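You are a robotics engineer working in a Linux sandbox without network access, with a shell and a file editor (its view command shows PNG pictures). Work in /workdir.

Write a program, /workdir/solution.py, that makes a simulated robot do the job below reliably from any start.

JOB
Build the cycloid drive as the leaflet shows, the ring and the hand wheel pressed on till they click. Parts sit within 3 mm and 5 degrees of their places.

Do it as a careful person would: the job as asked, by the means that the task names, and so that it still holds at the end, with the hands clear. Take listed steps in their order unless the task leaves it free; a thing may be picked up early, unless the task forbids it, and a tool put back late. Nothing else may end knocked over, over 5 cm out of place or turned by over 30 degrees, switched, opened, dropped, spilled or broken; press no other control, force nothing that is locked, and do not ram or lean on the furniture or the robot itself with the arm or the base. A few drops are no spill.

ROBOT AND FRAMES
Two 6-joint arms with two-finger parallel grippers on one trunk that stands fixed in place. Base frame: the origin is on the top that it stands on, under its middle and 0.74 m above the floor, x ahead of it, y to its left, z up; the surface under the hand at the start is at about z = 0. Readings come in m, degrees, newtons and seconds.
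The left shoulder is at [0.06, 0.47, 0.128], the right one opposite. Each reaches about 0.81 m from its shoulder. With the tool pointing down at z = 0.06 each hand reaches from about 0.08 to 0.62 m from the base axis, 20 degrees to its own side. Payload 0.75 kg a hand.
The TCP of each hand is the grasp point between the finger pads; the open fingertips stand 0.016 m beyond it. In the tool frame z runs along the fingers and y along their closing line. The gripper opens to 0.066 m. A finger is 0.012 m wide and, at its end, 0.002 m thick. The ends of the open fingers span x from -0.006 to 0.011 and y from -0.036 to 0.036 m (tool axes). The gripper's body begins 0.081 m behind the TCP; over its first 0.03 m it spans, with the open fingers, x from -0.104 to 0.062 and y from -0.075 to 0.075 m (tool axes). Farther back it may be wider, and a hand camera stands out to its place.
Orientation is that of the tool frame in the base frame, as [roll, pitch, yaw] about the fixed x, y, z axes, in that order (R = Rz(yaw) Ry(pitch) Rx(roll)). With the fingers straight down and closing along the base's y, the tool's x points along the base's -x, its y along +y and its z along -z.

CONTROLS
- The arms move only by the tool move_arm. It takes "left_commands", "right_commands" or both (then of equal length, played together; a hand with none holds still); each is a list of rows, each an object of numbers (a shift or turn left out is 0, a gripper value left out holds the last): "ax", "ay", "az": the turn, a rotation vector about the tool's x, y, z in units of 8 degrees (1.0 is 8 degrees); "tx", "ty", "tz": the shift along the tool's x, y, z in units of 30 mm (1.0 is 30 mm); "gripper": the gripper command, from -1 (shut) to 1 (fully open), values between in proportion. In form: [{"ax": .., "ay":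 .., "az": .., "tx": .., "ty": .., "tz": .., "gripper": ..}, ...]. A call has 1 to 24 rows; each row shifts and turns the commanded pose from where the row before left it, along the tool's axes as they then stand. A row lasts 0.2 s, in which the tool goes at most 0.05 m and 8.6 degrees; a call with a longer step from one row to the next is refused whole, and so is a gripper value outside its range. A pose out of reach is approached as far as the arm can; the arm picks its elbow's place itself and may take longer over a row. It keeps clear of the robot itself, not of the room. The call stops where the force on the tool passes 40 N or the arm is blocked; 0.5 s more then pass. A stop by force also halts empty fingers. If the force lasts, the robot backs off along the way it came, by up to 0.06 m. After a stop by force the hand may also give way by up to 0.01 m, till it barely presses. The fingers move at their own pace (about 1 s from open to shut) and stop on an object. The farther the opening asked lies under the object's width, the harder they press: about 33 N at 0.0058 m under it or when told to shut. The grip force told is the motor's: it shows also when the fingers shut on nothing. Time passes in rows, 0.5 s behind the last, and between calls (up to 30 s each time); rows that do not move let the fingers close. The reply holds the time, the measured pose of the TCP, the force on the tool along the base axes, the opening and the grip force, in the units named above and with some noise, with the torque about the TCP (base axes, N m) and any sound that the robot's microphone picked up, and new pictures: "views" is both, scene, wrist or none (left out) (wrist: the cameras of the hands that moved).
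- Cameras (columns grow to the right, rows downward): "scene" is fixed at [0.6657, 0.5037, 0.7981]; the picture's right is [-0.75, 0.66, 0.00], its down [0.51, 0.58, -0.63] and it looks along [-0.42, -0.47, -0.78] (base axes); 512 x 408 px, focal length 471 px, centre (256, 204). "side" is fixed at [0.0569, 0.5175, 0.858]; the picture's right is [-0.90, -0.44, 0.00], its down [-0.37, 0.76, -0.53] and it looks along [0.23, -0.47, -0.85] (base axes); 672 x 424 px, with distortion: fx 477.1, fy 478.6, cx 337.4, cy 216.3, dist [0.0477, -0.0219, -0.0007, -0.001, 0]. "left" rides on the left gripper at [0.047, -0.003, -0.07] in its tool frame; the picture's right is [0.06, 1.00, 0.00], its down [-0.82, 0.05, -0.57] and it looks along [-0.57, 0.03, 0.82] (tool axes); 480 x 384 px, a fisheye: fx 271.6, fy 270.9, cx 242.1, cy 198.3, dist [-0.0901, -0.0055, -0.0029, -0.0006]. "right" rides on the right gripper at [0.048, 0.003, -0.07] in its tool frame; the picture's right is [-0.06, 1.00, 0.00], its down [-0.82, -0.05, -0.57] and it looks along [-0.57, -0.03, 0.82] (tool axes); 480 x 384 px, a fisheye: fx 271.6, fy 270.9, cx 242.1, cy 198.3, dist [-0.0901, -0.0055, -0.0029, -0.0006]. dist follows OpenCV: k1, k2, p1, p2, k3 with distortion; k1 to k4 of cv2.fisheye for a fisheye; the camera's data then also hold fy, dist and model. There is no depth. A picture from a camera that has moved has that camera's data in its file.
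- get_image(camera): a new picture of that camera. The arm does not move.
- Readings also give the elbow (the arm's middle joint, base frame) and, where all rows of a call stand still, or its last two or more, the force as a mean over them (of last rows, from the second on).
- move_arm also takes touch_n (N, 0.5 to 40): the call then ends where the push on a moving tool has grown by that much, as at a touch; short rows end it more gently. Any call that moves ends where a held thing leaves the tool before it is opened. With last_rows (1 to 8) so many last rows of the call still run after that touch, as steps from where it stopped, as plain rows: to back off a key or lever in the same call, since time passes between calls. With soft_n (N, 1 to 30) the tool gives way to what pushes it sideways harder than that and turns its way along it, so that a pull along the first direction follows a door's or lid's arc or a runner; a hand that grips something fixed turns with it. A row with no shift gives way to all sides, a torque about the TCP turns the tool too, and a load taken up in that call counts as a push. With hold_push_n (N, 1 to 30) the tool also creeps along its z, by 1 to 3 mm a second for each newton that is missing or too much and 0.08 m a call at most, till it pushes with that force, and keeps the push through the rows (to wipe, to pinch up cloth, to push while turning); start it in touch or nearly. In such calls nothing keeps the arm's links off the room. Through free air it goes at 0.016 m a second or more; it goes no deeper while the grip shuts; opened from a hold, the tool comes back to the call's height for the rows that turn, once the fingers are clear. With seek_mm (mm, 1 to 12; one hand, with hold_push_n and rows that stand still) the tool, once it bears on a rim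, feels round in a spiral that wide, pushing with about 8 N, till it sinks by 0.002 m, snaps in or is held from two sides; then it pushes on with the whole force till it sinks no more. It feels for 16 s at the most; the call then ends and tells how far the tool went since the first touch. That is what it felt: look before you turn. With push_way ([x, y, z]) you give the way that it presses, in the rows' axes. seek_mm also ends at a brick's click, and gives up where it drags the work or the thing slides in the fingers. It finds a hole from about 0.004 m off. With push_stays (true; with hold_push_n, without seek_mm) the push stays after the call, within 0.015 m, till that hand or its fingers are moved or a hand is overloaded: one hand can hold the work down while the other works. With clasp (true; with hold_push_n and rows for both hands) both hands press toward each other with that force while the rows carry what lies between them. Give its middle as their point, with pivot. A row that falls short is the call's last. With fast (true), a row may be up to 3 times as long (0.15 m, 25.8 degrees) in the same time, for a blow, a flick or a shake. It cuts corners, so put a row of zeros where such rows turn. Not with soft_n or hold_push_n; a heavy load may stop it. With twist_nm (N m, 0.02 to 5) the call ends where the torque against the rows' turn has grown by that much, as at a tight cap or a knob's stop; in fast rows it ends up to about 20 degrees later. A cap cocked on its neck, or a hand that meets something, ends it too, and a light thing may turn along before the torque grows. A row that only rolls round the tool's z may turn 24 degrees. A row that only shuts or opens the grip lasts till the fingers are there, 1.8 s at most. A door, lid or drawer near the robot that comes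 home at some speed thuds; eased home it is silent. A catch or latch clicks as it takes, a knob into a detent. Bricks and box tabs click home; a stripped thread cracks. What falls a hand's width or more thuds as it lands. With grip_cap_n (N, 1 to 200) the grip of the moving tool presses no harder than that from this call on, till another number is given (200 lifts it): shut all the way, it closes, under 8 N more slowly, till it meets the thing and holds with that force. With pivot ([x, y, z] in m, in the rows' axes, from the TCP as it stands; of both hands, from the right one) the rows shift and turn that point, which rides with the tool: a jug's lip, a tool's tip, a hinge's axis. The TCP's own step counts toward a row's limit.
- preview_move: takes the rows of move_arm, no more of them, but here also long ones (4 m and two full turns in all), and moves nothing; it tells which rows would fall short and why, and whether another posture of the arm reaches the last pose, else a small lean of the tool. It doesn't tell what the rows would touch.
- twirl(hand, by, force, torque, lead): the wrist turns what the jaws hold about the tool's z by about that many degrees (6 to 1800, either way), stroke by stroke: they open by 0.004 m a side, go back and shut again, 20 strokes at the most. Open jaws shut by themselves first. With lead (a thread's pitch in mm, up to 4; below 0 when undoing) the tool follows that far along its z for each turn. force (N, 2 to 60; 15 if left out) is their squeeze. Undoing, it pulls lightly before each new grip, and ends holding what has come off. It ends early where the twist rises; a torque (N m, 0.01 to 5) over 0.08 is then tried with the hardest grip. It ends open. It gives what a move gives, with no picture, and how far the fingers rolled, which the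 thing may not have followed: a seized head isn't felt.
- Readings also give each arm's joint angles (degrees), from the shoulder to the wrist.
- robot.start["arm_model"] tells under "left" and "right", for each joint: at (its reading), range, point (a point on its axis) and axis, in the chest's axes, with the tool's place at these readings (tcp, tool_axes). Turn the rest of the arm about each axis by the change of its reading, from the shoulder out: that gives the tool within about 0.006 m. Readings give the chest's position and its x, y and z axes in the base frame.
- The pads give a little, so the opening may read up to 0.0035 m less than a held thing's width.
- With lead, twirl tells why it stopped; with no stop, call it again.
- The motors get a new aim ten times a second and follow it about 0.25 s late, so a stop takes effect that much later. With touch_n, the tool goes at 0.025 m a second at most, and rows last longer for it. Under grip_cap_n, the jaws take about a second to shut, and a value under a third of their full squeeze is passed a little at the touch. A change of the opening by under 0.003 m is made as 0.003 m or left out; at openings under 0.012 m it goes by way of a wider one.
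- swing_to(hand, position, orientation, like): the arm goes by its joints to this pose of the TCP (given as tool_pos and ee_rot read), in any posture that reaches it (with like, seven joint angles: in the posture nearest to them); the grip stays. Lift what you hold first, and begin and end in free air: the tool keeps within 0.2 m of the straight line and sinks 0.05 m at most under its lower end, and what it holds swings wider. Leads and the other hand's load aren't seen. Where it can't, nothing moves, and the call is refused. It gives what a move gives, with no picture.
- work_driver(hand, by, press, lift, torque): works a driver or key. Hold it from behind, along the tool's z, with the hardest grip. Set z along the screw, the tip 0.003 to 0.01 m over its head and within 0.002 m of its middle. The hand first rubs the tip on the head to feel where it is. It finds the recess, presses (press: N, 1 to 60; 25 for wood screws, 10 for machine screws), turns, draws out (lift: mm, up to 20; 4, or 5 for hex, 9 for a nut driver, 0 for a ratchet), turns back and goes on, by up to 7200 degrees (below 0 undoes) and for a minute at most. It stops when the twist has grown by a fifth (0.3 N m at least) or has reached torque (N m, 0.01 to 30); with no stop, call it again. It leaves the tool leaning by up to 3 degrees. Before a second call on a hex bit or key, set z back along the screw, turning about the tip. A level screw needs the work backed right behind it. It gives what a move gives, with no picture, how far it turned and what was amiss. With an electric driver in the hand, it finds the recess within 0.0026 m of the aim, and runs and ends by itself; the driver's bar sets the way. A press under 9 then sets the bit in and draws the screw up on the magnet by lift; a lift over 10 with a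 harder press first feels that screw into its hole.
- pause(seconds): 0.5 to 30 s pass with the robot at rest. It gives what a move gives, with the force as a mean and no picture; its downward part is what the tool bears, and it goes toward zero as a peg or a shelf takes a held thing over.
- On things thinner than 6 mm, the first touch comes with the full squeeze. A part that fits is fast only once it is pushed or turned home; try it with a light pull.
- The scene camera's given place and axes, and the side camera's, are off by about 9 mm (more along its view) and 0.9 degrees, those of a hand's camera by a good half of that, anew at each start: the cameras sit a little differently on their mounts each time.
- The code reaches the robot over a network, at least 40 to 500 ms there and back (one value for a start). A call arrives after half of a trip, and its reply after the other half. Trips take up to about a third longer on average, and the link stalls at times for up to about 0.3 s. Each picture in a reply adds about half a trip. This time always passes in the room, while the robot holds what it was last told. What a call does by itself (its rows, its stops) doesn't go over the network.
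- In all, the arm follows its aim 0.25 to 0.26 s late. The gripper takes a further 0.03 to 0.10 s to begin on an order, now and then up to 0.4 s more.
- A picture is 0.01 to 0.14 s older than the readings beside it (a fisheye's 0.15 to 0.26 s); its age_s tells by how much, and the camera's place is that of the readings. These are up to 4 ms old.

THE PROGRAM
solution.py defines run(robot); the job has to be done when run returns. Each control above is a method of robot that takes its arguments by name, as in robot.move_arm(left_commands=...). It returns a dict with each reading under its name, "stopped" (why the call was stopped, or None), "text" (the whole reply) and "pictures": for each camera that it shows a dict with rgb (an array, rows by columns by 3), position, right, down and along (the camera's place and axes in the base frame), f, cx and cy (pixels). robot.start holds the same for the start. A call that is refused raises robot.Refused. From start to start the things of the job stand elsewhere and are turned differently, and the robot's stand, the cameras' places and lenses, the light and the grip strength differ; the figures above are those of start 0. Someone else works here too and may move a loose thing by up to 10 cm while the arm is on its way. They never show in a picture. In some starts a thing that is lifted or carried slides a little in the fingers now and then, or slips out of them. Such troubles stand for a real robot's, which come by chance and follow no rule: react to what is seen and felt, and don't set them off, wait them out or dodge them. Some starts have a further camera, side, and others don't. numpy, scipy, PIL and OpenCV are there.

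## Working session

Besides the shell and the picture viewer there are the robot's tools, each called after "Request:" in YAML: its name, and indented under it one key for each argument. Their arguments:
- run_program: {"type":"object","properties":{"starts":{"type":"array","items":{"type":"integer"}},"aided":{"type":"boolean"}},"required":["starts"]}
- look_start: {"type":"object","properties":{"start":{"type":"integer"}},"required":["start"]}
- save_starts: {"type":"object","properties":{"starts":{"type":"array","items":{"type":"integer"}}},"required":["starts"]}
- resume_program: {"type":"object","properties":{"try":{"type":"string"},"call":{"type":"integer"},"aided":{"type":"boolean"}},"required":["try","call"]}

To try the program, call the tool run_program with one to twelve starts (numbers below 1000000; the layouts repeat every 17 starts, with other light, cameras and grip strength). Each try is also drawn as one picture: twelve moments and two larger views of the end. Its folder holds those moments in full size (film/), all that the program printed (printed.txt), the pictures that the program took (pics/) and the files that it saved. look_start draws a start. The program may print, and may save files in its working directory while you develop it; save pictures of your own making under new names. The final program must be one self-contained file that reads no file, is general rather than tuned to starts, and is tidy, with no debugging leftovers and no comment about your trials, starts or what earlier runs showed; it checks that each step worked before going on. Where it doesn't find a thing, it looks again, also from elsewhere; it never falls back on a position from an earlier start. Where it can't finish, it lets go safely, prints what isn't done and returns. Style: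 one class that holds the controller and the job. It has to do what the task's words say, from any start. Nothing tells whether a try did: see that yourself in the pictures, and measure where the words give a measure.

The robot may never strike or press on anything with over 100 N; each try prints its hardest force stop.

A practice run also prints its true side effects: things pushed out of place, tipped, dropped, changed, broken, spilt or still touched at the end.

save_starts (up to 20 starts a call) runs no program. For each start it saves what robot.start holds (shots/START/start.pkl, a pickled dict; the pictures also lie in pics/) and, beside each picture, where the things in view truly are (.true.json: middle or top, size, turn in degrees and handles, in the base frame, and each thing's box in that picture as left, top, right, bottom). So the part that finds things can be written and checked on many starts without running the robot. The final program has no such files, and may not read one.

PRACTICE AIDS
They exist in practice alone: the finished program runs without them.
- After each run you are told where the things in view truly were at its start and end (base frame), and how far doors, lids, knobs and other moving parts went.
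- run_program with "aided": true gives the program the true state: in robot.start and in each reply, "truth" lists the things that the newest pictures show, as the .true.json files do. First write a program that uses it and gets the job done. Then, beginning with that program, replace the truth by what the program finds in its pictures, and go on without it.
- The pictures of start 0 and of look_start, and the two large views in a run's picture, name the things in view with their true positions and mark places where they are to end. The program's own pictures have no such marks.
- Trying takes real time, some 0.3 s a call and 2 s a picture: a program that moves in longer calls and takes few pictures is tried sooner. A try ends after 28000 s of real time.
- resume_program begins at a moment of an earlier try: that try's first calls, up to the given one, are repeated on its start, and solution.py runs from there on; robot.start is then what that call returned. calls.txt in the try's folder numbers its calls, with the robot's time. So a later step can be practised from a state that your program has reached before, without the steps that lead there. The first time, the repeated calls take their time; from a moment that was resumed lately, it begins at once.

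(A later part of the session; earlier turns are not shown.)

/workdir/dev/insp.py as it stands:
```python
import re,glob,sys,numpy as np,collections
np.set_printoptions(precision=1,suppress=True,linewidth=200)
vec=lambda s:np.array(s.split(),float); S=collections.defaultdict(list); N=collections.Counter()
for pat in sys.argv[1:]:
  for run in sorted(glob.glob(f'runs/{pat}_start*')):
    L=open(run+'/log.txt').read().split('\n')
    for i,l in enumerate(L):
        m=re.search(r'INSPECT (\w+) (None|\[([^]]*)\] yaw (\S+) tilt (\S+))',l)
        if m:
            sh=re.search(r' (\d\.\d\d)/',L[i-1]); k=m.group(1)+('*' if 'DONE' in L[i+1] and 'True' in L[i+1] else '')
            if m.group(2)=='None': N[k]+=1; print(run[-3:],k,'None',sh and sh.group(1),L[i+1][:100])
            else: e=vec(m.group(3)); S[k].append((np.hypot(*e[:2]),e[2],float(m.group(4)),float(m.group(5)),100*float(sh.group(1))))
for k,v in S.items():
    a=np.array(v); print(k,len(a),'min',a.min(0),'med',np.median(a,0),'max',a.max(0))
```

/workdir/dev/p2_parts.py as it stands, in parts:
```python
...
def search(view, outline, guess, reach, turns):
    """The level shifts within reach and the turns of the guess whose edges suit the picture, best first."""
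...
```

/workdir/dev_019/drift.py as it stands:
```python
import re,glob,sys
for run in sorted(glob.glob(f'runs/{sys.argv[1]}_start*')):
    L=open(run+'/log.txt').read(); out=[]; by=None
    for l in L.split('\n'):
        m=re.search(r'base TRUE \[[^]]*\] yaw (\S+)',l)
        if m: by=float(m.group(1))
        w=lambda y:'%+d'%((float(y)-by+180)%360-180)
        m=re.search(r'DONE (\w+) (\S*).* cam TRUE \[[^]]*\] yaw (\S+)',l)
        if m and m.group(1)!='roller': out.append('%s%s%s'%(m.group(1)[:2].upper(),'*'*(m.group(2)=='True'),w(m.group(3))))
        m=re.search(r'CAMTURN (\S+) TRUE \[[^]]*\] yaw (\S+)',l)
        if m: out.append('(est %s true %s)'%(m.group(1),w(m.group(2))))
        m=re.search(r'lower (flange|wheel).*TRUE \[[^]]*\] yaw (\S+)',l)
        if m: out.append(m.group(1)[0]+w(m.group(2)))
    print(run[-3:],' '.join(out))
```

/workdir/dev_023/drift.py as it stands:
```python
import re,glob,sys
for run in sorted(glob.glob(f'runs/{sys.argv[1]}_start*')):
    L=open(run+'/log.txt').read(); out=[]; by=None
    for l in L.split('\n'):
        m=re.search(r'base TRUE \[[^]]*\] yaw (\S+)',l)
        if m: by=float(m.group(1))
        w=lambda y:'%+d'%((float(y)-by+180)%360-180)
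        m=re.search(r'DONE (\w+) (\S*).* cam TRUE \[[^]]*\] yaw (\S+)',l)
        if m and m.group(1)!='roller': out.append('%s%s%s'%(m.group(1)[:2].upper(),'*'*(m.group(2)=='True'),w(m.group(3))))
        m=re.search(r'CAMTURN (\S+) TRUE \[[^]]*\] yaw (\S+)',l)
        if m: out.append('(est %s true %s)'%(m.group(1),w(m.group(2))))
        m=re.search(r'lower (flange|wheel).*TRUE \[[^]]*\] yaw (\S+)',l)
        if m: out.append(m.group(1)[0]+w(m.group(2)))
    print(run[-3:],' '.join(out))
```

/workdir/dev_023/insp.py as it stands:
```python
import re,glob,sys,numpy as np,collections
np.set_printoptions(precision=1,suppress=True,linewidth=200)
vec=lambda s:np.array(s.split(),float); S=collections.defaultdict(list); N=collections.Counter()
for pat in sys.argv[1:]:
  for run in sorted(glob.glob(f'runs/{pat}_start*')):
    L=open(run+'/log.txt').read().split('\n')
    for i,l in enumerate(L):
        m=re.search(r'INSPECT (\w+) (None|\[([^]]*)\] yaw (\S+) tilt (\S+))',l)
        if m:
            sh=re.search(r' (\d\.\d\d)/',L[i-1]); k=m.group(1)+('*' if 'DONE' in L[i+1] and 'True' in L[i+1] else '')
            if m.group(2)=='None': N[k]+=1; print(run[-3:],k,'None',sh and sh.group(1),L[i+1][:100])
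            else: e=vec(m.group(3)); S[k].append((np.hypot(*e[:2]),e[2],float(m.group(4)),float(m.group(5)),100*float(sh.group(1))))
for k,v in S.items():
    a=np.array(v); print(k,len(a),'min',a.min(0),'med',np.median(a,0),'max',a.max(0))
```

Request:
run_program:
  starts: [145,146,147,148,149,150,151,152,153,154,155,156]
  aided: true

```text
start 145: the program ran to its end; ended at 1251 s after 665 calls; force stops 0; side effects: none; picture: runs/024_start145/film.png
truly, at the start (base frame, m): drive base middle [0.198, -0.041, 0.018], turned -81.0 degrees; roller middle [0.234, 0.187, 0.009], turned 123.0 degrees; roller middle [0.305, 0.185, 0.009], turned -145.0 degrees; roller middle [0.336, -0.042, 0.009], turned -103.0 degrees; roller middle [0.397, 0.268, 0.009], turned -56.0 degrees; roller middle [0.363, 0.036, 0.009], turned -137.0 degrees; roller middle [0.408, -0.176, 0.009], turned 139.0 degrees; roller middle [0.403, -0.04, 0.009], turned 115.0 degrees; eccentric cam middle [0.203, -0.292, 0.021], turned 123.0 degrees; cam bearing middle [0.349, -0.156, 0.005], turned 41.0 degrees; lobed disc middle [0.312, -0.257, 0.014], turned -60.0 degrees; output flange middle [0.152, -0.189, 0.014], turned 159.0 degrees; pin ring middle [0.465, 0.163, 0.012], turned -104.0 degrees; hand wheel middle [0.25, -0.439, 0.009], turned 156.0 degrees; disc rest middle [0.312, -0.257, 0.005], turned -60.0 degrees; leaflet middle [0.582, -0.152, 0.133], turned -91.0 degrees
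truly, at the end (base frame, m): drive base middle [0.198, -0.041, 0.018], turned -81.0 degrees; roller middle [0.24, -0.024, 0.019], turned 116.0 degrees; roller middle [0.172, -0.004, 0.019], turned -162.0 degrees; roller middle [0.238, -0.063, 0.019], turned -94.0 degrees; roller middle [0.211, 0.003, 0.019], turned -97.0 degrees; roller middle [0.153, -0.038, 0.019], turned -158.0 degrees; roller middle [0.167, -0.074, 0.019], turned -173.0 degrees; roller middle [0.205, -0.086, 0.019], turned 133.0 degrees; eccentric cam middle [0.199, -0.044, 0.031], turned -79.0 degrees; cam bearing middle [0.199, -0.045, 0.015], turned 59.0 degrees; lobed disc middle [0.199, -0.044, 0.015], turned -20.0 degrees; output flange middle [0.2, -0.035, 0.025], turned 162.0 degrees; pin ring middle [0.198, -0.041, 0.031], turned -132.0 degrees; hand wheel middle [0.198, -0.041, 0.049], turned -124.0 degrees; disc rest middle [0.311, -0.258, 0.005], turned -60.0 degrees; sample spool middle [0.14, 0.705, 0.026], turned 0.0 degrees
The drive is built.
calls 665 t 1251.2 real 1330 cpu 70

start 146: the program ran to its end; ended at 1474 s after 818 calls; force stops 0; side effects: none; picture: runs/024_start146/film.png
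truly, at the start (base frame, m): drive base middle [0.347, 0.024, 0.018], turned 88.0 degrees; roller middle [0.054, 0.237, 0.009], turned -1.0 degrees; roller middle [0.279, -0.122, 0.009], turned -20.0 degrees; roller middle [0.248, 0.289, 0.009], turned 91.0 degrees; roller middle [0.244, 0.157, 0.009], turned 92.0 degrees; roller middle [0.106, 0.022, 0.009], turned 12.0 degrees; roller middle [0.2, 0.068, 0.009], turned -60.0 degrees; roller middle [0.151, 0.371, 0.009], turned 172.0 degrees; eccentric cam middle [0.103, -0.213, 0.021], turned 7.0 degrees; cam bearing middle [0.158, -0.023, 0.005], turned -47.0 degrees; lobed disc middle [0.204, -0.14, 0.014], turned -104.0 degrees; output flange middle [0.383, -0.167, 0.014], turned 124.0 degrees; pin ring middle [0.34, 0.175, 0.012], turned -92.0 degrees; hand wheel middle [0.195, -0.26, 0.009], turned 113.0 degrees; leaflet middle [0.54, -0.016, 0.133], turned -89.0 degrees; disc rest middle [0.204, -0.14, 0.005], turned -104.0 degrees
truly, at the end (base frame, m): drive base middle [0.347, 0.024, 0.018], turned 88.0 degrees; roller middle [0.349, 0.069, 0.019], turned 10.0 degrees; roller middle [0.326, -0.016, 0.019], turned 31.0 degrees; roller middle [0.313, 0.054, 0.019], turned 85.0 degrees; roller middle [0.383, 0.051, 0.019], turned 76.0 degrees; roller middle [0.365, -0.017, 0.019], turned -71.0 degrees; roller middle [0.302, 0.016, 0.019], turned -58.0 degrees; roller middle [0.39, 0.012, 0.019], turned 21.0 degrees; eccentric cam middle [0.347, 0.028, 0.031], turned 86.0 degrees; cam bearing middle [0.347, 0.028, 0.015], turned 128.0 degrees; lobed disc middle [0.347, 0.028, 0.015], turned -32.0 degrees; output flange middle [0.343, 0.03, 0.025], turned -149.0 degrees; pin ring middle [0.347,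 0.024, 0.031], turned -66.0 degrees; hand wheel middle [0.347, 0.024, 0.049], turned 44.0 degrees; ring rest middle [0.339, 0.176, 0.005], turned -92.0 degrees; disc rest middle [0.204, -0.14, 0.005], turned -104.0 degrees
Trying again, as the left arm was stopped: stopped in row 8 (left hand): the held thing left the tool; the commanded pose is now the measured one.
The drive is built.
calls 818 t 1473.5 real 1586 cpu 82

start 147: the program ran to its end; ended at 1263 s after 719 calls; force stops 0; side effects: none; picture: runs/024_start147/film.png
truly, at the start (base frame, m): drive base middle [0.329, -0.084, 0.018], turned -78.0 degrees; roller middle [0.155, 0.186, 0.009], turned -29.0 degrees; roller middle [0.268, 0.049, 0.009], turned -45.0 degrees; roller middle [0.356, 0.28, 0.009], turned 148.0 degrees; roller middle [0.165, -0.003, 0.009], turned 53.0 degrees; roller middle [0.277, 0.153, 0.009], turned -156.0 degrees; roller middle [0.123, 0.044, 0.009], turned -100.0 degrees; roller middle [0.285, 0.1, 0.009], turned 178.0 degrees; eccentric cam middle [0.166, 0.06, 0.021], turned -29.0 degrees; cam bearing middle [0.162, -0.146, 0.005], turned -17.0 degrees; lobed disc middle [0.259, -0.244, 0.014], turned -68.0 degrees; output flange middle [0.072, -0.197, 0.014], turned -124.0 degrees; pin ring middle [0.38, 0.146, 0.012], turned -113.0 degrees; hand wheel middle [0.12, -0.283, 0.009], turned 104.0 degrees; ring rest middle [0.38, 0.146, 0.005], turned -113.0 degrees; disc rest middle [0.259, -0.244, 0.005], turned -68.0 degrees
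truly, at the end (base frame, m): drive base middle [0.329, -0.084, 0.018], turned -78.0 degrees; roller middle [0.302, -0.048, 0.019], turned 53.0 degrees; roller middle [0.3, -0.119, 0.019], turned -54.0 degrees; roller middle [0.34, -0.04, 0.019], turned -150.0 degrees; roller middle [0.371, -0.066, 0.019], turned 33.0 degrees; roller middle [0.37, -0.105, 0.019], turned 145.0 degrees; roller middle [0.338, -0.129, 0.019], turned -125.0 degrees; roller middle [0.284, -0.084, 0.019], turned 49.0 degrees; eccentric cam middle [0.33, -0.088, 0.031], turned -75.0 degrees; cam bearing middle [0.33, -0.088, 0.015], turned -26.0 degrees; lobed disc middle [0.33, -0.088, 0.015], turned -79.0 degrees; output flange middle [0.331, -0.078, 0.025], turned 163.0 degrees; pin ring middle [0.329, -0.084, 0.031], turned -130.0 degrees; hand wheel middle [0.33, -0.084, 0.049], turned 102.0 degrees; disc rest middle [0.259, -0.244, 0.005], turned -68.0 degrees; ring rest middle [0.38, 0.146, 0.005], turned -113.0 degrees
The drive is built.
calls 719 t 1263.4 real 1398 cpu 72

start 148: the program ran to its end; ended at 1208 s after 693 calls; force stops 0; side effects: none; picture: runs/024_start148/film.png
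truly, at the start (base frame, m): drive base middle [0.344, -0.035, 0.018], turned 85.0 degrees; roller middle [0.141, 0.082, 0.009], turned 147.0 degrees; roller middle [0.04, 0.215, 0.009], turned -73.0 degrees; roller middle [0.213, 0.064, 0.009], turned 4.0 degrees; roller middle [0.146, 0.045, 0.009], turned 177.0 degrees; roller middle [0.203, 0.013, 0.009], turned 155.0 degrees; roller middle [0.102, 0.319, 0.009], turned 16.0 degrees; roller middle [0.32, 0.089, 0.009], turned -146.0 degrees; eccentric cam middle [0.241, -0.014, 0.021], turned -74.0 degrees; cam bearing middle [0.233, -0.357, 0.005], turned -119.0 degrees; lobed disc middle [0.307, -0.188, 0.014], turned -90.0 degrees; output flange middle [0.324, -0.311, 0.014], turned 45.0 degrees; pin ring middle [0.267, 0.212, 0.012], turned -77.0 degrees; hand wheel middle [0.15, -0.128, 0.009], turned 177.0 degrees; ring rest middle [0.267, 0.212, 0.005], turned -77.0 degrees; disc rest middle [0.307, -0.188, 0.005], turned -90.0 degrees
truly, at the end (base frame, m): drive base middle [0.344, -0.036, 0.018], turned 85.0 degrees; roller middle [0.36, -0.078, 0.019], turned 137.0 degrees; roller middle [0.311, -0.005, 0.019], turned -73.0 degrees; roller middle [0.3, -0.042, 0.019], turned 11.0 degrees; roller middle [0.322, -0.075, 0.019], turned -179.0 degrees; roller middle [0.388, -0.049, 0.019], turned -180.0 degrees; roller middle [0.382, -0.011, 0.019], turned -169.0 degrees; roller middle [0.348, 0.01, 0.019], turned 162.0 degrees; eccentric cam middle [0.345, -0.032, 0.031], turned 83.0 degrees; cam bearing middle [0.345, -0.032, 0.015], turned -62.0 degrees; lobed disc middle [0.345, -0.032, 0.015], turned -96.0 degrees; output flange middle [0.351, -0.036, 0.025], turned 86.0 degrees; pin ring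 middle [0.344, -0.036, 0.031], turned 34.0 degrees; hand wheel middle [0.344, -0.036, 0.049], turned 130.0 degrees; ring rest middle [0.267, 0.212, 0.005], turned -77.0 degrees; disc rest middle [0.306, -0.189, 0.005], turned -90.0 degrees
The drive is built.
calls 693 t 1208.3 real 1351 cpu 71

start 149: the program ran to its end; ended at 1264 s after 694 calls; force stops 0; side effects: none; picture: runs/024_start149/film.png
truly, at the start (base frame, m): drive base middle [0.323, 0.016, 0.018], turned -95.0 degrees; roller middle [0.127, -0.108, 0.009], turned 23.0 degrees; roller middle [0.01, 0.227, 0.009], turned -40.0 degrees; roller middle [0.154, 0.113, 0.009], turned 90.0 degrees; roller middle [0.149, 0.201, 0.009], turned 134.0 degrees; roller middle [0.227, 0.015, 0.009], turned -155.0 degrees; roller middle [0.102, 0.224, 0.009], turned 52.0 degrees; roller middle [0.193, 0.225, 0.009], turned -147.0 degrees; eccentric cam middle [0.153, -0.289, 0.021], turned -66.0 degrees; cam bearing middle [0.129, -0.235, 0.005], turned -129.0 degrees; lobed disc middle [0.229, -0.259, 0.014], turned -83.0 degrees; output flange middle [0.333, -0.251, 0.014], turned -75.0 degrees; pin ring middle [0.331, 0.173, 0.012], turned -94.0 degrees; hand wheel middle [0.309, -0.14, 0.009], turned 21.0 degrees; ring rest middle [0.331, 0.173, 0.005], turned -94.0 degrees; leaflet middle [0.535, -0.046, 0.133], turned -89.0 degrees
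truly, at the end (base frame, m): drive base middle [0.323, 0.016, 0.018], turned -95.0 degrees; roller middle [0.319, -0.029, 0.019], turned 56.0 degrees; roller middle [0.368, 0.022, 0.019], turned -116.0 degrees; roller middle [0.307, 0.058, 0.019], turned 114.0 degrees; roller middle [0.285, -0.009, 0.019], turned 139.0 degrees; roller middle [0.356, -0.015, 0.019], turned -161.0 degrees; roller middle [0.346, 0.055, 0.019], turned 32.0 degrees; roller middle [0.28, 0.03, 0.019], turned -154.0 degrees; eccentric cam middle [0.323, 0.012, 0.031], turned -96.0 degrees; cam bearing middle [0.323, 0.012, 0.015], turned 155.0 degrees; lobed disc middle [0.323, 0.013, 0.015], turned -155.0 degrees; output flange middle [0.326, 0.01, 0.025], turned 28.0 degrees; pin ring middle [0.323, 0.016, 0.031], turned -95.0 degrees; hand wheel middle [0.323, 0.016, 0.049], turned -5.0 degrees; disc rest middle [0.229, -0.26, 0.005], turned -83.0 degrees; ring rest middle [0.331, 0.173, 0.005], turned -94.0 degrees
The drive is built.
calls 694 t 1263.8 real 1363 cpu 71

start 150: the program ran to its end; ended at 1352 s after 719 calls; force stops 0; side effects: none; picture: runs/024_start150/film.png
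truly, at the start (base frame, m): drive base middle [0.338, -0.019, 0.018], turned 99.0 degrees; roller middle [0.153, -0.123, 0.009], turned -90.0 degrees; roller middle [0.198, 0.016, 0.009], turned 172.0 degrees; roller middle [-0.001, 0.266, 0.009], turned 23.0 degrees; roller middle [0.134, 0.211, 0.009], turned 128.0 degrees; roller middle [0.174, 0.063, 0.009], turned -174.0 degrees; roller middle [0.351, 0.099, 0.009], turned -52.0 degrees; roller middle [0.162, 0.282, 0.009], turned 163.0 degrees; eccentric cam middle [0.296, -0.375, 0.021], turned 60.0 degrees; cam bearing middle [0.393, -0.203, 0.005], turned 177.0 degrees; lobed disc middle [0.293, -0.204, 0.014], turned -90.0 degrees; output flange middle [0.177, -0.059, 0.014], turned -91.0 degrees; pin ring middle [0.263, 0.23, 0.012], turned -120.0 degrees; hand wheel middle [0.141, 0.01, 0.009], turned -76.0 degrees; disc rest middle [0.293, -0.204, 0.005], turned -90.0 degrees; ring rest middle [0.263, 0.23, 0.005], turned -120.0 degrees
truly, at the end (base frame, m): drive base middle [0.338, -0.018, 0.018], turned 99.0 degrees; roller middle [0.325, -0.062, 0.019], turned -71.0 degrees; roller middle [0.364, -0.055, 0.019], turned -139.0 degrees; roller middle [0.369, 0.015, 0.019], turned -25.0 degrees; roller middle [0.298, 0.004, 0.019], turned 135.0 degrees; roller middle [0.296, -0.035, 0.019], turned -167.0 degrees; roller middle [0.383, -0.022, 0.019], turned -73.0 degrees; roller middle [0.331, 0.026, 0.019], turned 69.0 degrees; eccentric cam middle [0.337, -0.015, 0.031], turned 101.0 degrees; cam bearing middle [0.337, -0.015, 0.015], turned -164.0 degrees; lobed disc middle [0.337, -0.015, 0.015], turned -141.0 degrees; output flange middle [0.345, -0.017, 0.025], turned 100.0 degrees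; pin ring middle [0.338, -0.018, 0.031], turned -4.0 degrees; hand wheel middle [0.338, -0.018, 0.049], turned -172.0 degrees; ring rest middle [0.264, 0.23, 0.005], turned -120.0 degrees; disc rest middle [0.294, -0.203, 0.005], turned -90.0 degrees
The drive is built.
calls 719 t 1351.7 real 1456 cpu 71

start 151: the program ran to its end; ended at 1346 s after 717 calls; force stops 0; side effects: none; picture: runs/024_start151/film.png
truly, at the start (base frame, m): drive base middle [0.398, -0.072, 0.018], turned 91.0 degrees; roller middle [0.175, 0.071, 0.009], turned -87.0 degrees; roller middle [0.073, 0.152, 0.009], turned 145.0 degrees; roller middle [0.265, -0.012, 0.009], turned -162.0 degrees; roller middle [0.257, 0.048, 0.009], turned 51.0 degrees; roller middle [0.356, -0.165, 0.009], turned -141.0 degrees; roller middle [0.061, 0.284, 0.009], turned -179.0 degrees; roller middle [0.288, 0.245, 0.009], turned 108.0 degrees; eccentric cam middle [0.369, -0.231, 0.021], turned 58.0 degrees; cam bearing middle [0.5, -0.23, 0.005], turned -36.0 degrees; lobed disc middle [0.271, -0.253, 0.014], turned -126.0 degrees; output flange middle [0.194, -0.36, 0.014], turned -113.0 degrees; pin ring middle [0.375, 0.085, 0.012], turned -117.0 degrees; hand wheel middle [0.244, -0.072, 0.009], turned -10.0 degrees; disc rest middle [0.271, -0.253, 0.005], turned -126.0 degrees; ring rest middle [0.375, 0.085, 0.005], turned -117.0 degrees
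truly, at the end (base frame, m): drive base middle [0.398, -0.072, 0.018], turned 91.0 degrees; roller middle [0.362, -0.044, 0.019], turned -116.0 degrees; roller middle [0.397, -0.027, 0.019], turned -111.0 degrees; roller middle [0.354, -0.083, 0.019], turned 176.0 degrees; roller middle [0.418, -0.112, 0.019], turned 16.0 degrees; roller middle [0.378, -0.113, 0.019], turned -143.0 degrees; roller middle [0.442, -0.081, 0.019], turned -67.0 degrees; roller middle [0.433, -0.044, 0.019], turned -180.0 degrees; eccentric cam middle [0.397, -0.068, 0.031], turned 90.0 degrees; cam bearing middle [0.398, -0.068, 0.015], turned -25.0 degrees; lobed disc middle [0.398, -0.068, 0.015], turned 150.0 degrees; output flange middle [0.394, -0.078, 0.025], turned -28.0 degrees; pin ring middle [0.398, -0.072, 0.031], turned -115.0 degrees; hand wheel middle [0.397, -0.072, 0.049], turned -91.0 degrees; disc rest middle [0.271, -0.253, 0.005], turned -126.0 degrees; sample spool middle [0.14, 0.705, 0.026], turned 0.0 degrees
The drive is built.
calls 717 t 1345.7 real 1409 cpu 73

start 152: the program ran to its end; ended at 1184 s after 643 calls; force stops 0; side effects: none; picture: runs/024_start152/film.png
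truly, at the start (base frame, m): drive base middle [0.37, 0.055, 0.018], turned -106.0 degrees; roller middle [0.366, 0.159, 0.009], turned 151.0 degrees; roller middle [0.244, -0.001, 0.009], turned -116.0 degrees; roller middle [0.159, 0.292, 0.009], turned 69.0 degrees; roller middle [0.295, 0.225, 0.009], turned -98.0 degrees; roller middle [0.254, 0.316, 0.009], turned 132.0 degrees; roller middle [0.134, 0.22, 0.009], turned 30.0 degrees; roller middle [0.101, 0.075, 0.009], turned -103.0 degrees; eccentric cam middle [0.289, -0.128, 0.021], turned 29.0 degrees; cam bearing middle [0.258, 0.153, 0.005], turned -14.0 degrees; lobed disc middle [0.387, -0.105, 0.014], turned -67.0 degrees; output flange middle [0.246, -0.265, 0.014], turned -2.0 degrees; pin ring middle [0.396, 0.261, 0.012], turned -94.0 degrees; hand wheel middle [0.209, -0.194, 0.009], turned 130.0 degrees; ring rest middle [0.396, 0.261, 0.005], turned -94.0 degrees; disc rest middle [0.387, -0.105, 0.005], turned -67.0 degrees
truly, at the end (base frame, m): drive base middle [0.37, 0.055, 0.018], turned -106.0 degrees; roller middle [0.396, 0.018, 0.019], turned 174.0 degrees; roller middle [0.4, 0.089, 0.019], turned -42.0 degrees; roller middle [0.415, 0.052, 0.019], turned -58.0 degrees; roller middle [0.362, 0.1, 0.019], turned -52.0 degrees; roller middle [0.33, 0.077, 0.019], turned 105.0 degrees; roller middle [0.329, 0.037, 0.019], turned 42.0 degrees; roller middle [0.358, 0.011, 0.019], turned -50.0 degrees; eccentric cam middle [0.369, 0.051, 0.031], turned -107.0 degrees; cam bearing middle [0.369, 0.052, 0.015], turned -11.0 degrees; lobed disc middle [0.369, 0.052, 0.015], turned -46.0 degrees; output flange middle [0.364, 0.057, 0.025], turned -107.0 degrees; pin ring middle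 [0.37, 0.055, 0.031], turned -106.0 degrees; hand wheel middle [0.37, 0.055, 0.049], turned -16.0 degrees; ring rest middle [0.396, 0.261, 0.005], turned -94.0 degrees; sample spool middle [0.14, 0.805, 0.026], turned 0.0 degrees
The drive is built.
calls 643 t 1183.9 real 1267 cpu 69

start 153: the program ran to its end; ended at 1261 s after 698 calls; force stops 0; side effects: none; picture: runs/024_start153/film.png
truly, at the start (base frame, m): drive base middle [0.311, -0.031, 0.018], turned -90.0 degrees; roller middle [0.201, 0.416, 0.009], turned -153.0 degrees; roller middle [0.407, -0.006, 0.009], turned -19.0 degrees; roller middle [0.372, 0.067, 0.009], turned 159.0 degrees; roller middle [0.167, 0.177, 0.009], turned 124.0 degrees; roller middle [0.516, 0.262, 0.009], turned 80.0 degrees; roller middle [0.3, 0.369, 0.009], turned 10.0 degrees; roller middle [0.266, 0.173, 0.009], turned 79.0 degrees; eccentric cam middle [0.195, -0.019, 0.021], turned -109.0 degrees; cam bearing middle [0.435, -0.204, 0.005], turned 92.0 degrees; lobed disc middle [0.307, -0.164, 0.014], turned -91.0 degrees; output flange middle [0.289, -0.262, 0.014], turned -60.0 degrees; pin ring middle [0.391, 0.237, 0.012], turned -89.0 degrees; hand wheel middle [0.169, -0.104, 0.009], turned -59.0 degrees; disc rest middle [0.307, -0.164, 0.005], turned -91.0 degrees; ring rest middle [0.391, 0.237, 0.005], turned -89.0 degrees
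truly, at the end (base frame, m): drive base middle [0.311, -0.031, 0.018], turned -90.0 degrees; roller middle [0.355, -0.021, 0.019], turned 26.0 degrees; roller middle [0.347, -0.059, 0.019], turned -51.0 degrees; roller middle [0.276, -0.059, 0.019], turned 158.0 degrees; roller middle [0.268, -0.021, 0.019], turned 109.0 degrees; roller middle [0.311, -0.076, 0.019], turned 33.0 degrees; roller middle [0.331, 0.01, 0.019], turned -90.0 degrees; roller middle [0.292, 0.01, 0.019], turned 68.0 degrees; eccentric cam middle [0.311, -0.034, 0.031], turned -91.0 degrees; lobed disc middle [0.312, -0.034, 0.015], turned -91.0 degrees; output flange middle [0.315, -0.036, 0.025], turned 31.0 degrees; pin ring middle [0.311, -0.031, 0.031], turned -90.0 degrees; hand wheel middle [0.311, -0.031, 0.049], turned -91.0 degrees; ring rest middle [0.391, 0.237, 0.005], turned -89.0 degrees; disc rest middle [0.306, -0.165, 0.005], turned -91.0 degrees; sample spool middle [0.14, 0.755, 0.026], turned 0.0 degrees
The drive is built.
calls 698 t 1261.2 real 1355 cpu 71

start 154: the program ran to its end; ended at 1288 s after 757 calls; force stops 0; side effects: none; picture: runs/024_start154/film.png
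truly, at the start (base frame, m): drive base middle [0.278, -0.018, 0.018], turned 51.0 degrees; roller middle [0.109, -0.188, 0.009], turned 3.0 degrees; roller middle [0.347, 0.108, 0.009], turned -60.0 degrees; roller middle [0.081, -0.118, 0.009], turned -47.0 degrees; roller middle [0.257, 0.309, 0.009], turned -53.0 degrees; roller middle [0.122, 0.142, 0.009], turned -126.0 degrees; roller middle [0.04, 0.304, 0.009], turned 176.0 degrees; roller middle [-0.025, 0.327, 0.009], turned -63.0 degrees; eccentric cam middle [0.355, -0.241, 0.021], turned 163.0 degrees; cam bearing middle [0.115, 0.064, 0.005], turned -158.0 degrees; lobed disc middle [0.224, -0.196, 0.014], turned -108.0 degrees; output flange middle [-0.051, -0.3, 0.014], turned 45.0 degrees; pin ring middle [0.233, 0.194, 0.012], turned -86.0 degrees; hand wheel middle [0.147, -0.014, 0.009], turned 117.0 degrees; leaflet middle [0.488, -0.081, 0.133], turned -90.0 degrees; disc rest middle [0.224, -0.196, 0.005], turned -108.0 degrees
truly, at the end (base frame, m): drive base middle [0.278, -0.018, 0.018], turned 51.0 degrees; roller middle [0.267, -0.062, 0.019], turned -14.0 degrees; roller middle [0.307, 0.017, 0.019], turned -66.0 degrees; roller middle [0.306, -0.054, 0.019], turned -75.0 degrees; roller middle [0.238, 0.001, 0.019], turned -82.0 degrees; roller middle [0.237, -0.038, 0.019], turned -115.0 degrees; roller middle [0.323, -0.019, 0.019], turned 162.0 degrees; roller middle [0.268, 0.026, 0.019], turned -41.0 degrees; eccentric cam middle [0.28, -0.016, 0.031], turned 50.0 degrees; cam bearing middle [0.28, -0.016, 0.015], turned -178.0 degrees; lobed disc middle [0.28, -0.015, 0.015], turned -130.0 degrees; output flange middle [0.283, -0.023, 0.025], turned 52.0 degrees;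 pin ring middle [0.278, -0.018, 0.031], turned -1.0 degrees; hand wheel middle [0.278, -0.018, 0.049], turned -173.0 degrees; disc rest middle [0.227, -0.193, 0.005], turned -107.0 degrees; ring rest middle [0.233, 0.194, 0.005], turned -86.0 degrees
The drive is built.
calls 757 t 1288.3 real 1403 cpu 72

start 155: the program ran to its end; ended at 1314 s after 711 calls; force stops 0; side effects: none; picture: runs/024_start155/film.png
truly, at the start (base frame, m): drive base middle [0.378, -0.01, 0.018], turned -36.0 degrees; roller middle [0.181, -0.079, 0.009], turned -13.0 degrees; roller middle [0.235, -0.103, 0.009], turned -65.0 degrees; roller middle [0.219, 0.2, 0.009], turned 37.0 degrees; roller middle [0.468, 0.301, 0.009], turned 107.0 degrees; roller middle [0.168, -0.119, 0.009], turned -37.0 degrees; roller middle [0.103, 0.001, 0.009], turned 142.0 degrees; roller middle [0.175, 0.131, 0.009], turned 127.0 degrees; eccentric cam middle [0.225, -0.021, 0.021], turned -43.0 degrees; cam bearing middle [0.341, -0.289, 0.005], turned 69.0 degrees; lobed disc middle [0.359, -0.167, 0.014], turned -59.0 degrees; output flange middle [0.244, -0.305, 0.014], turned -85.0 degrees; pin ring middle [0.338, 0.172, 0.012], turned -71.0 degrees; hand wheel middle [0.428, -0.384, 0.009], turned -154.0 degrees; ring rest middle [0.338, 0.172, 0.005], turned -71.0 degrees; disc rest middle [0.359, -0.167, 0.005], turned -59.0 degrees
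truly, at the end (base frame, m): drive base middle [0.378, -0.01, 0.018], turned -36.0 degrees; roller middle [0.415, -0.037, 0.019], turned -159.0 degrees; roller middle [0.344, -0.039, 0.019], turned -72.0 degrees; roller middle [0.357, 0.03, 0.019], turned 41.0 degrees; roller middle [0.396, 0.032, 0.019], turned -159.0 degrees; roller middle [0.38, -0.055, 0.019], turned -48.0 degrees; roller middle [0.422, 0.002, 0.019], turned 46.0 degrees; roller middle [0.334, -0.001, 0.019], turned -173.0 degrees; eccentric cam middle [0.381, -0.012, 0.031], turned -39.0 degrees; cam bearing middle [0.381, -0.012, 0.015], turned -148.0 degrees; lobed disc middle [0.381, -0.012, 0.015], turned 83.0 degrees; output flange middle [0.385, -0.01, 0.025], turned 86.0 degrees; pin ring middle [0.378, -0.01, 0.031], turned 67.0 degrees; hand wheel middle [0.378, -0.01, 0.049], turned 144.0 degrees; sample spool middle [0.14, 0.705, 0.026], turned 0.0 degrees; ring rest middle [0.338, 0.172, 0.005], turned -71.0 degrees
The drive is built.
calls 711 t 1313.5 real 1391 cpu 74

start 156: the program ran to its end; ended at 1485 s after 820 calls; force stops 0; side effects: none; picture: runs/024_start156/film.png
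truly, at the start (base frame, m): drive base middle [0.362, 0.028, 0.018], turned 151.0 degrees; roller middle [0.274, 0.213, 0.009], turned 157.0 degrees; roller middle [0.259, 0.274, 0.009], turned 173.0 degrees; roller middle [0.252, -0.025, 0.009], turned -173.0 degrees; roller middle [0.0, 0.077, 0.009], turned -74.0 degrees; roller middle [0.315, -0.087, 0.009], turned -9.0 degrees; roller middle [0.219, -0.114, 0.009], turned 52.0 degrees; roller middle [0.255, 0.363, 0.009], turned 121.0 degrees; eccentric cam middle [0.166, -0.315, 0.021], turned 84.0 degrees; cam bearing middle [0.155, 0.089, 0.005], turned -89.0 degrees; lobed disc middle [0.325, -0.174, 0.014], turned -93.0 degrees; output flange middle [0.345, -0.28, 0.014], turned 76.0 degrees; pin ring middle [0.399, 0.242, 0.012], turned -95.0 degrees; hand wheel middle [0.13, -0.084, 0.009], turned -48.0 degrees; ring rest middle [0.399, 0.242, 0.005], turned -95.0 degrees; disc rest middle [0.325, -0.174, 0.005], turned -93.0 degrees
truly, at the end (base frame, m): drive base middle [0.362, 0.028, 0.018], turned 151.0 degrees; roller middle [0.321, 0.011, 0.019], turned 149.0 degrees; roller middle [0.355, 0.073, 0.019], turned 166.0 degrees; roller middle [0.393, 0.062, 0.019], turned -152.0 degrees; roller middle [0.408, 0.025, 0.019], turned -34.0 degrees; roller middle [0.389, -0.009, 0.019], turned -9.0 degrees; roller middle [0.35, -0.016, 0.019], turned 23.0 degrees; roller middle [0.323, 0.05, 0.019], turned 90.0 degrees; eccentric cam middle [0.36, 0.03, 0.031], turned 145.0 degrees; cam bearing middle [0.36, 0.03, 0.015], turned -70.0 degrees; lobed disc middle [0.359, 0.03, 0.015], turned -90.0 degrees; output flange middle [0.366, 0.022, 0.025], turned 31.0 degrees; pin ring middle [0.362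, 0.028, 0.031], turned -106.0 degrees; hand wheel middle [0.363, 0.028, 0.049], turned 14.0 degrees; ring rest middle [0.399, 0.242, 0.005], turned -95.0 degrees; disc rest middle [0.325, -0.174, 0.005], turned -93.0 degrees
Trying again, as the wheel does not go on.
Trying again, as the wheel does not go on.
The drive is built.
calls 820 t 1485.0 real 1563 cpu 74
```

```bash
cd /workdir; python3 dev/drift.py 024; python3 dev/insp.py 024; python3 dev/pecks.py 024; python3 dev/pecks.py 022; for r in runs/024*; do echo -n "${r: -3} "; grep -E "TURNBACK wheel|TURNED|WHEELTEST|INSPECT wheel" $r/log.txt | awk '/INSPECT wheel/{f=1} f' | python3 -c "
import sys,re
o=[]
for l in sys.stdin:
    if 'INSPECT' in l: m=re.search(r'yaw (\S+)',l); o.append(m.group(1) if m else 'None')
    elif 'TURNBACK' in l: o.append('T(%s)'%l.split()[-1])
    elif 'TURNED' in l:
        y=[float(x) for x in re.findall(r'yaw (\S+)',l)]; o.append('[c%+d w%+d]'%((y[0]-y[-1]+180)%360-180,(y[1]-y[-1]+22.5)%45-22.5))
    else: o.append('|')
print(' '.join(o))"; done
```

```text
145 CA+2 BE+0 (est 5.5 true +7) (est 1.1 true +2) DI+2 f+2 FL+1 RI*+1 w+1 WH*+2
146 CA-2 BE-1 (est -8.7 true -8) (est -0.5 true +0) DI+0 f-1 FL-2 RI*-2 w-3 w-3 WH*-4
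147 CA+0 BE+3 (est 8.0 true +9) (est 0.9 true +0) DI+0 f+0 FL+3 RI*+3 w+3 WH*+3
148 CA+1 BE-2 (est -12.2 true -14) (est -2.5 true -2) (est -0.2 true +0) DI+0 f+0 FL-1 RI*-1 w-2 WH*-2
149 CA+1 BE+8 (est 4.7 true +6) (est 1.0 true +1) DI+1 f+1 FL+0 RI*-1 w-1 w-1 w-1 WH*-1
150 CA+4 BE+5 (est 5.2 true +6) (est -0.0 true +1) DI+1 f+1 FL+3 RI*+3 w+4 WH*+4
151 CA-3 BE-7 (est -5.2 true -7) (est -1.3 true -2) (est 0.3 true -1) DI-1 f+0 FL+0 RI*+0 w+0 WH*+0
152 CA-2 BE-4 (est -2.3 true -3) (est 0.7 true -1) DI-1 f-1 FL-1 RI*-1 w-1 WH*-1
153 CA+4 BE+9 (est -3.5 true -3) (est -0.5 true +0) DI+0 f+0 f+0 FL-1 RI*-1 w-1 WH*-1
154 CA-2 BE-2 (est 3.4 true +2) (est 0.3 true -1) DI-1 f-1 FL-1 RI*-1 w-1 w-1 WH*-1
155 CA+2 BE+6 (est 9.4 true +8) (est 1.1 true -1) (est -0.7 true -2) DI-2 f-3 FL-3 RI*-3 w-3 WH*-3
156 CA-5 BE-6 (est -0.1 true -4) DI-4 f-3 FL-2 RI*-2 w-3 w-3 w-3 w-3 w-3 w-4 w-5 w-5 w-5 WH*-5
146 wheel None 0.44 [777 1403s]   fit#221 acc base v188 0.96/226 d [ 0.14  0.29  0.6  -0.27 -0.03 -0.04] [346.6  20.5   
148 wheel None 0.44 [688 1196s]   fit#213 acc base v161 0.89/228 d [ 0.09 -0.32  0.33 -0.19 -0.06  0.01] [345.1 -34.    
roller 168 min [ 0.  0.  0.  0. 72.] med [ 0.3  0.6  0.   0.2 82. ] max [  1.1   1.2   0.    0.4 100. ]
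cam 24 min [ 0.1  0.  -3.4  0.  70. ] med [ 0.3  0.2 -0.1  0.3 86.5] max [ 0.6  0.4  5.2  0.9 98. ]
bearing 24 min [ 0.1 -2.2  0.   0.  67. ] med [ 0.6 -1.2  0.   0.2 86. ] max [ 1.2 -0.1  0.   0.5 98. ]
disc 24 min [ 0.1 -0.7 -1.5  0.  83. ] med [ 0.6 -0.3 -0.3  0.2 91. ] max [ 1.1  0.8  0.7  0.5 95. ]
flange 24 min [ 0.2 -0.6 -3.1  0.1 66. ] med [ 0.5  0.  -0.1  0.5 78.5] max [ 0.9  0.8  3.2  1.  83. ]
ring 36 min [ 0.   0.3 -0.5  0.  81. ] med [ 0.2  1.8  0.   0.3 88. ] max [ 0.4  2.4  0.4  0.7 93. ]
ring* 12 min [ 0.   0.3 -0.1  0.1 81. ] med [ 0.1  0.9  0.   0.2 85. ] max [ 0.4  1.4  0.4  0.4 91. ]
wheel 110 min [ 0.1 -0.5 -8.6  0.  49. ] med [ 0.3  0.1 -0.1  0.2 71. ] max [ 1.4  1.2  3.3  0.7 95. ]
wheel* 12 min [ 0.2 -0.4 -1.   0.1 59. ] med [ 0.4  0.1  0.2  0.2 73. ] max [ 0.7  0.3  1.5  0.4 86. ]
hand-roller 89 first 0.98 []
roller 89 first 0.94 []
hand-cam 14 first 0.93 []
cam 13 first 0.92 []
hand-bearing 12 first 1.00 []
bearing 24 first 1.00 []
hand-disc 12 first 1.00 []
disc 26 first 0.88 [2]
hand-flange 12 first 1.00 []
flange 12 first 0.92 [2]
hand-ring 12 first 1.00 []
ring 13 first 1.00 []
hand-wheel 14 first 1.00 []
wheel 12 first 0.75 [2, 2, 3]
[(('True', 0), 98), (('True', 1), 586), (('True', 2), 185), (('True', 3), 73), (('True', 4), 32), (('True', 5), 14), (('True', 6), 22)]
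ok 176 settled 1.0 resid 0.3814776799509851 mean [ 0.16 -0.02 -4.99] std [0.5  0.32 1.54]
fail 1 settled 1.0 resid 0.3436568055487917 mean [ 1.35 -0.44  0.39] std [0. 0. 0.]
dis 1 1.4 -0.4 0.4
hand-roller 86 first 1.00 []
roller 84 first 0.94 [2, 2, 2, 2, 2]
hand-cam 14 first 1.00 []
cam 12 first 0.83 [2, 7]
hand-bearing 12 first 1.00 []
bearing 24 first 1.00 []
hand-disc 15 first 0.93 [3]
disc 25 first 0.68 [2, 2, 3, 3, 3, 4, 4, 6]
hand-flange 12 first 1.00 []
flange 12 first 0.67 [2, 2, 2, 2]
hand-ring 12 first 1.00 []
ring 12 first 0.67 [2, 2, 2, 3]
hand-wheel 16 first 1.00 []
wheel 12 first 0.75 [2, 2, 2]
[(('True', 0), 123), (('True', 1), 651), (('True', 2), 178), (('True', 3), 88), (('True', 4), 31), (('True', 5), 16), (('True', 6), 20)]
ok 155 settled 1.0 resid 0.362927930104727 mean [ 0.07 -0.03 -4.75] std [0.61 0.33 1.86]
fail 31 settled 1.0 resid 0.32544426883742433 mean [ 1.62  0.04 -0.05] std [0.8  0.45 1.43]
rol 1 1.1 0.1 -0.0 | fla 1 1.5 -0.3 -1.4 | whe 1 1.2 0.0 -1.3 | cam 1 2.8 0.2 0.6 | dis 1 1.7 1.2 -1.0 | dis 1 0.8 0.2 5.9 | fla 1 1.4 0.7 -0.3 | rin 1 0.8 -0.3 0.6 | whe 1 1.5 -0.1 0.2 | rol 1 1.5 0.1 0.6 | rin 1 2.8 0.1 1.0 | whe 1 2.2 -0.1 -0.9 | rol 1 1.0 0.1 -0.9 | cam 1 2.0 -0.1 0.8 | dis 1 3.0 0.2 -1.6 | dis 1 0.9 0.2 1.3 | whe 1 1.0 -0.4 -0.8 | rin 1 0.5 -0.4 1.1 | whe 1 0.8 -0.1 -1.5 | rol 1 2.2 -0.8 0.8 | rol 1 0.8 0.3 -1.5 | dis 1 1.3 -0.2 -0.3 | dis 1 2.7 -0.3 -0.6 | rin 1 -0.0 -0.1 -0.1 | whe 1 2.1 0.5 -1.0 | whe 1 1.1 0.2 -0.9 | dis 1 1.6 -0.7 -1.0 | fla 1 2.2 0.8 -1.1 | cam 1 2.8 0.8 1.6 | dis 1 1.8 0.3 0.5 | fla 1 3.0 -0.8 -0.2
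145 1.7 1.7 1.9 1.5 2.0 2.1 | T(4.0) [c-2 w-2] -2.3 -1.9 T(-4.2) [c+2 w+2] 1.8 2.6
146 -0.6 -0.3 1.2 1.2 T(1.6) [c-4 w-1] None 0.5 -1.0 -1.0 0.3 | T(4.0) [c-8 w-5] -8.6 -4.5 T(-6.2) [c-2 w+1] -1.6 2.4
147 2.1 0.8 0.1 0.3 0.7 1.4 | T(4.0) [c-1 w-4] -2.5 -3.0 T(-3.8) [c+3 w+0] 0.6 1.7
148 1.1 0.8 -0.1 0.2 0.1 0.0 | T(4.0) [c-6 w-4] -3.6 -4.5 T(-4.1) [c-2 w+0] None -0.1 0.2
149 -0.0 -0.3 0.3 0.1 -0.0 -0.7 | T(4.0) [c-5 w-4] -4.1 -4.4 T(-3.9) [c-1 w+0] -0.1 -0.4
150 0.4 0.4 1.4 1.0 0.9 1.1 | T(4.0) [c+0 w-3] -0.0 -2.8 T(-2.4) [c+2 w-1] 2.9 -0.8
151 -0.6 -0.5 -0.4 -0.6 -0.9 -0.8 | T(4.0) [c-4 w-5] -4.0 -4.5 T(-3.5) [c-1 w-2] -1.5 -1.5
152 0.2 1.1 0.2 0.2 0.2 0.2 | T(4.0) [c-5 w-4] -3.4 -3.5 T(-3.7) [c-1 w+0] -0.1 0.4
153 -0.8 -0.8 -1.3 -0.5 -0.5 -0.7 | T(4.0) [c-5 w-5] -4.4 -4.2 T(-3.7) [c-1 w-1] -0.8 -1.1
154 3.3 0.1 0.4 1.2 1.4 0.9 | T(4.0) [c-5 w-3] -3.6 -2.8 T(-4.4) [c-1 w+1] 0.7 0.9
155 -0.7 -0.2 -0.1 -0.3 0.2 0.1 | T(4.0) [c-7 w-4] -3.7 -3.9 T(-4.0) [c-3 w+0] 0.3 0.5
156 -1.0 -0.5 -1.0 -1.0 -0.9 -0.9 | T(4.0) [c-9 w-5] -4.3 -4.8 T(-3.6) [c-6 w-2] -1.3 -1.9
```

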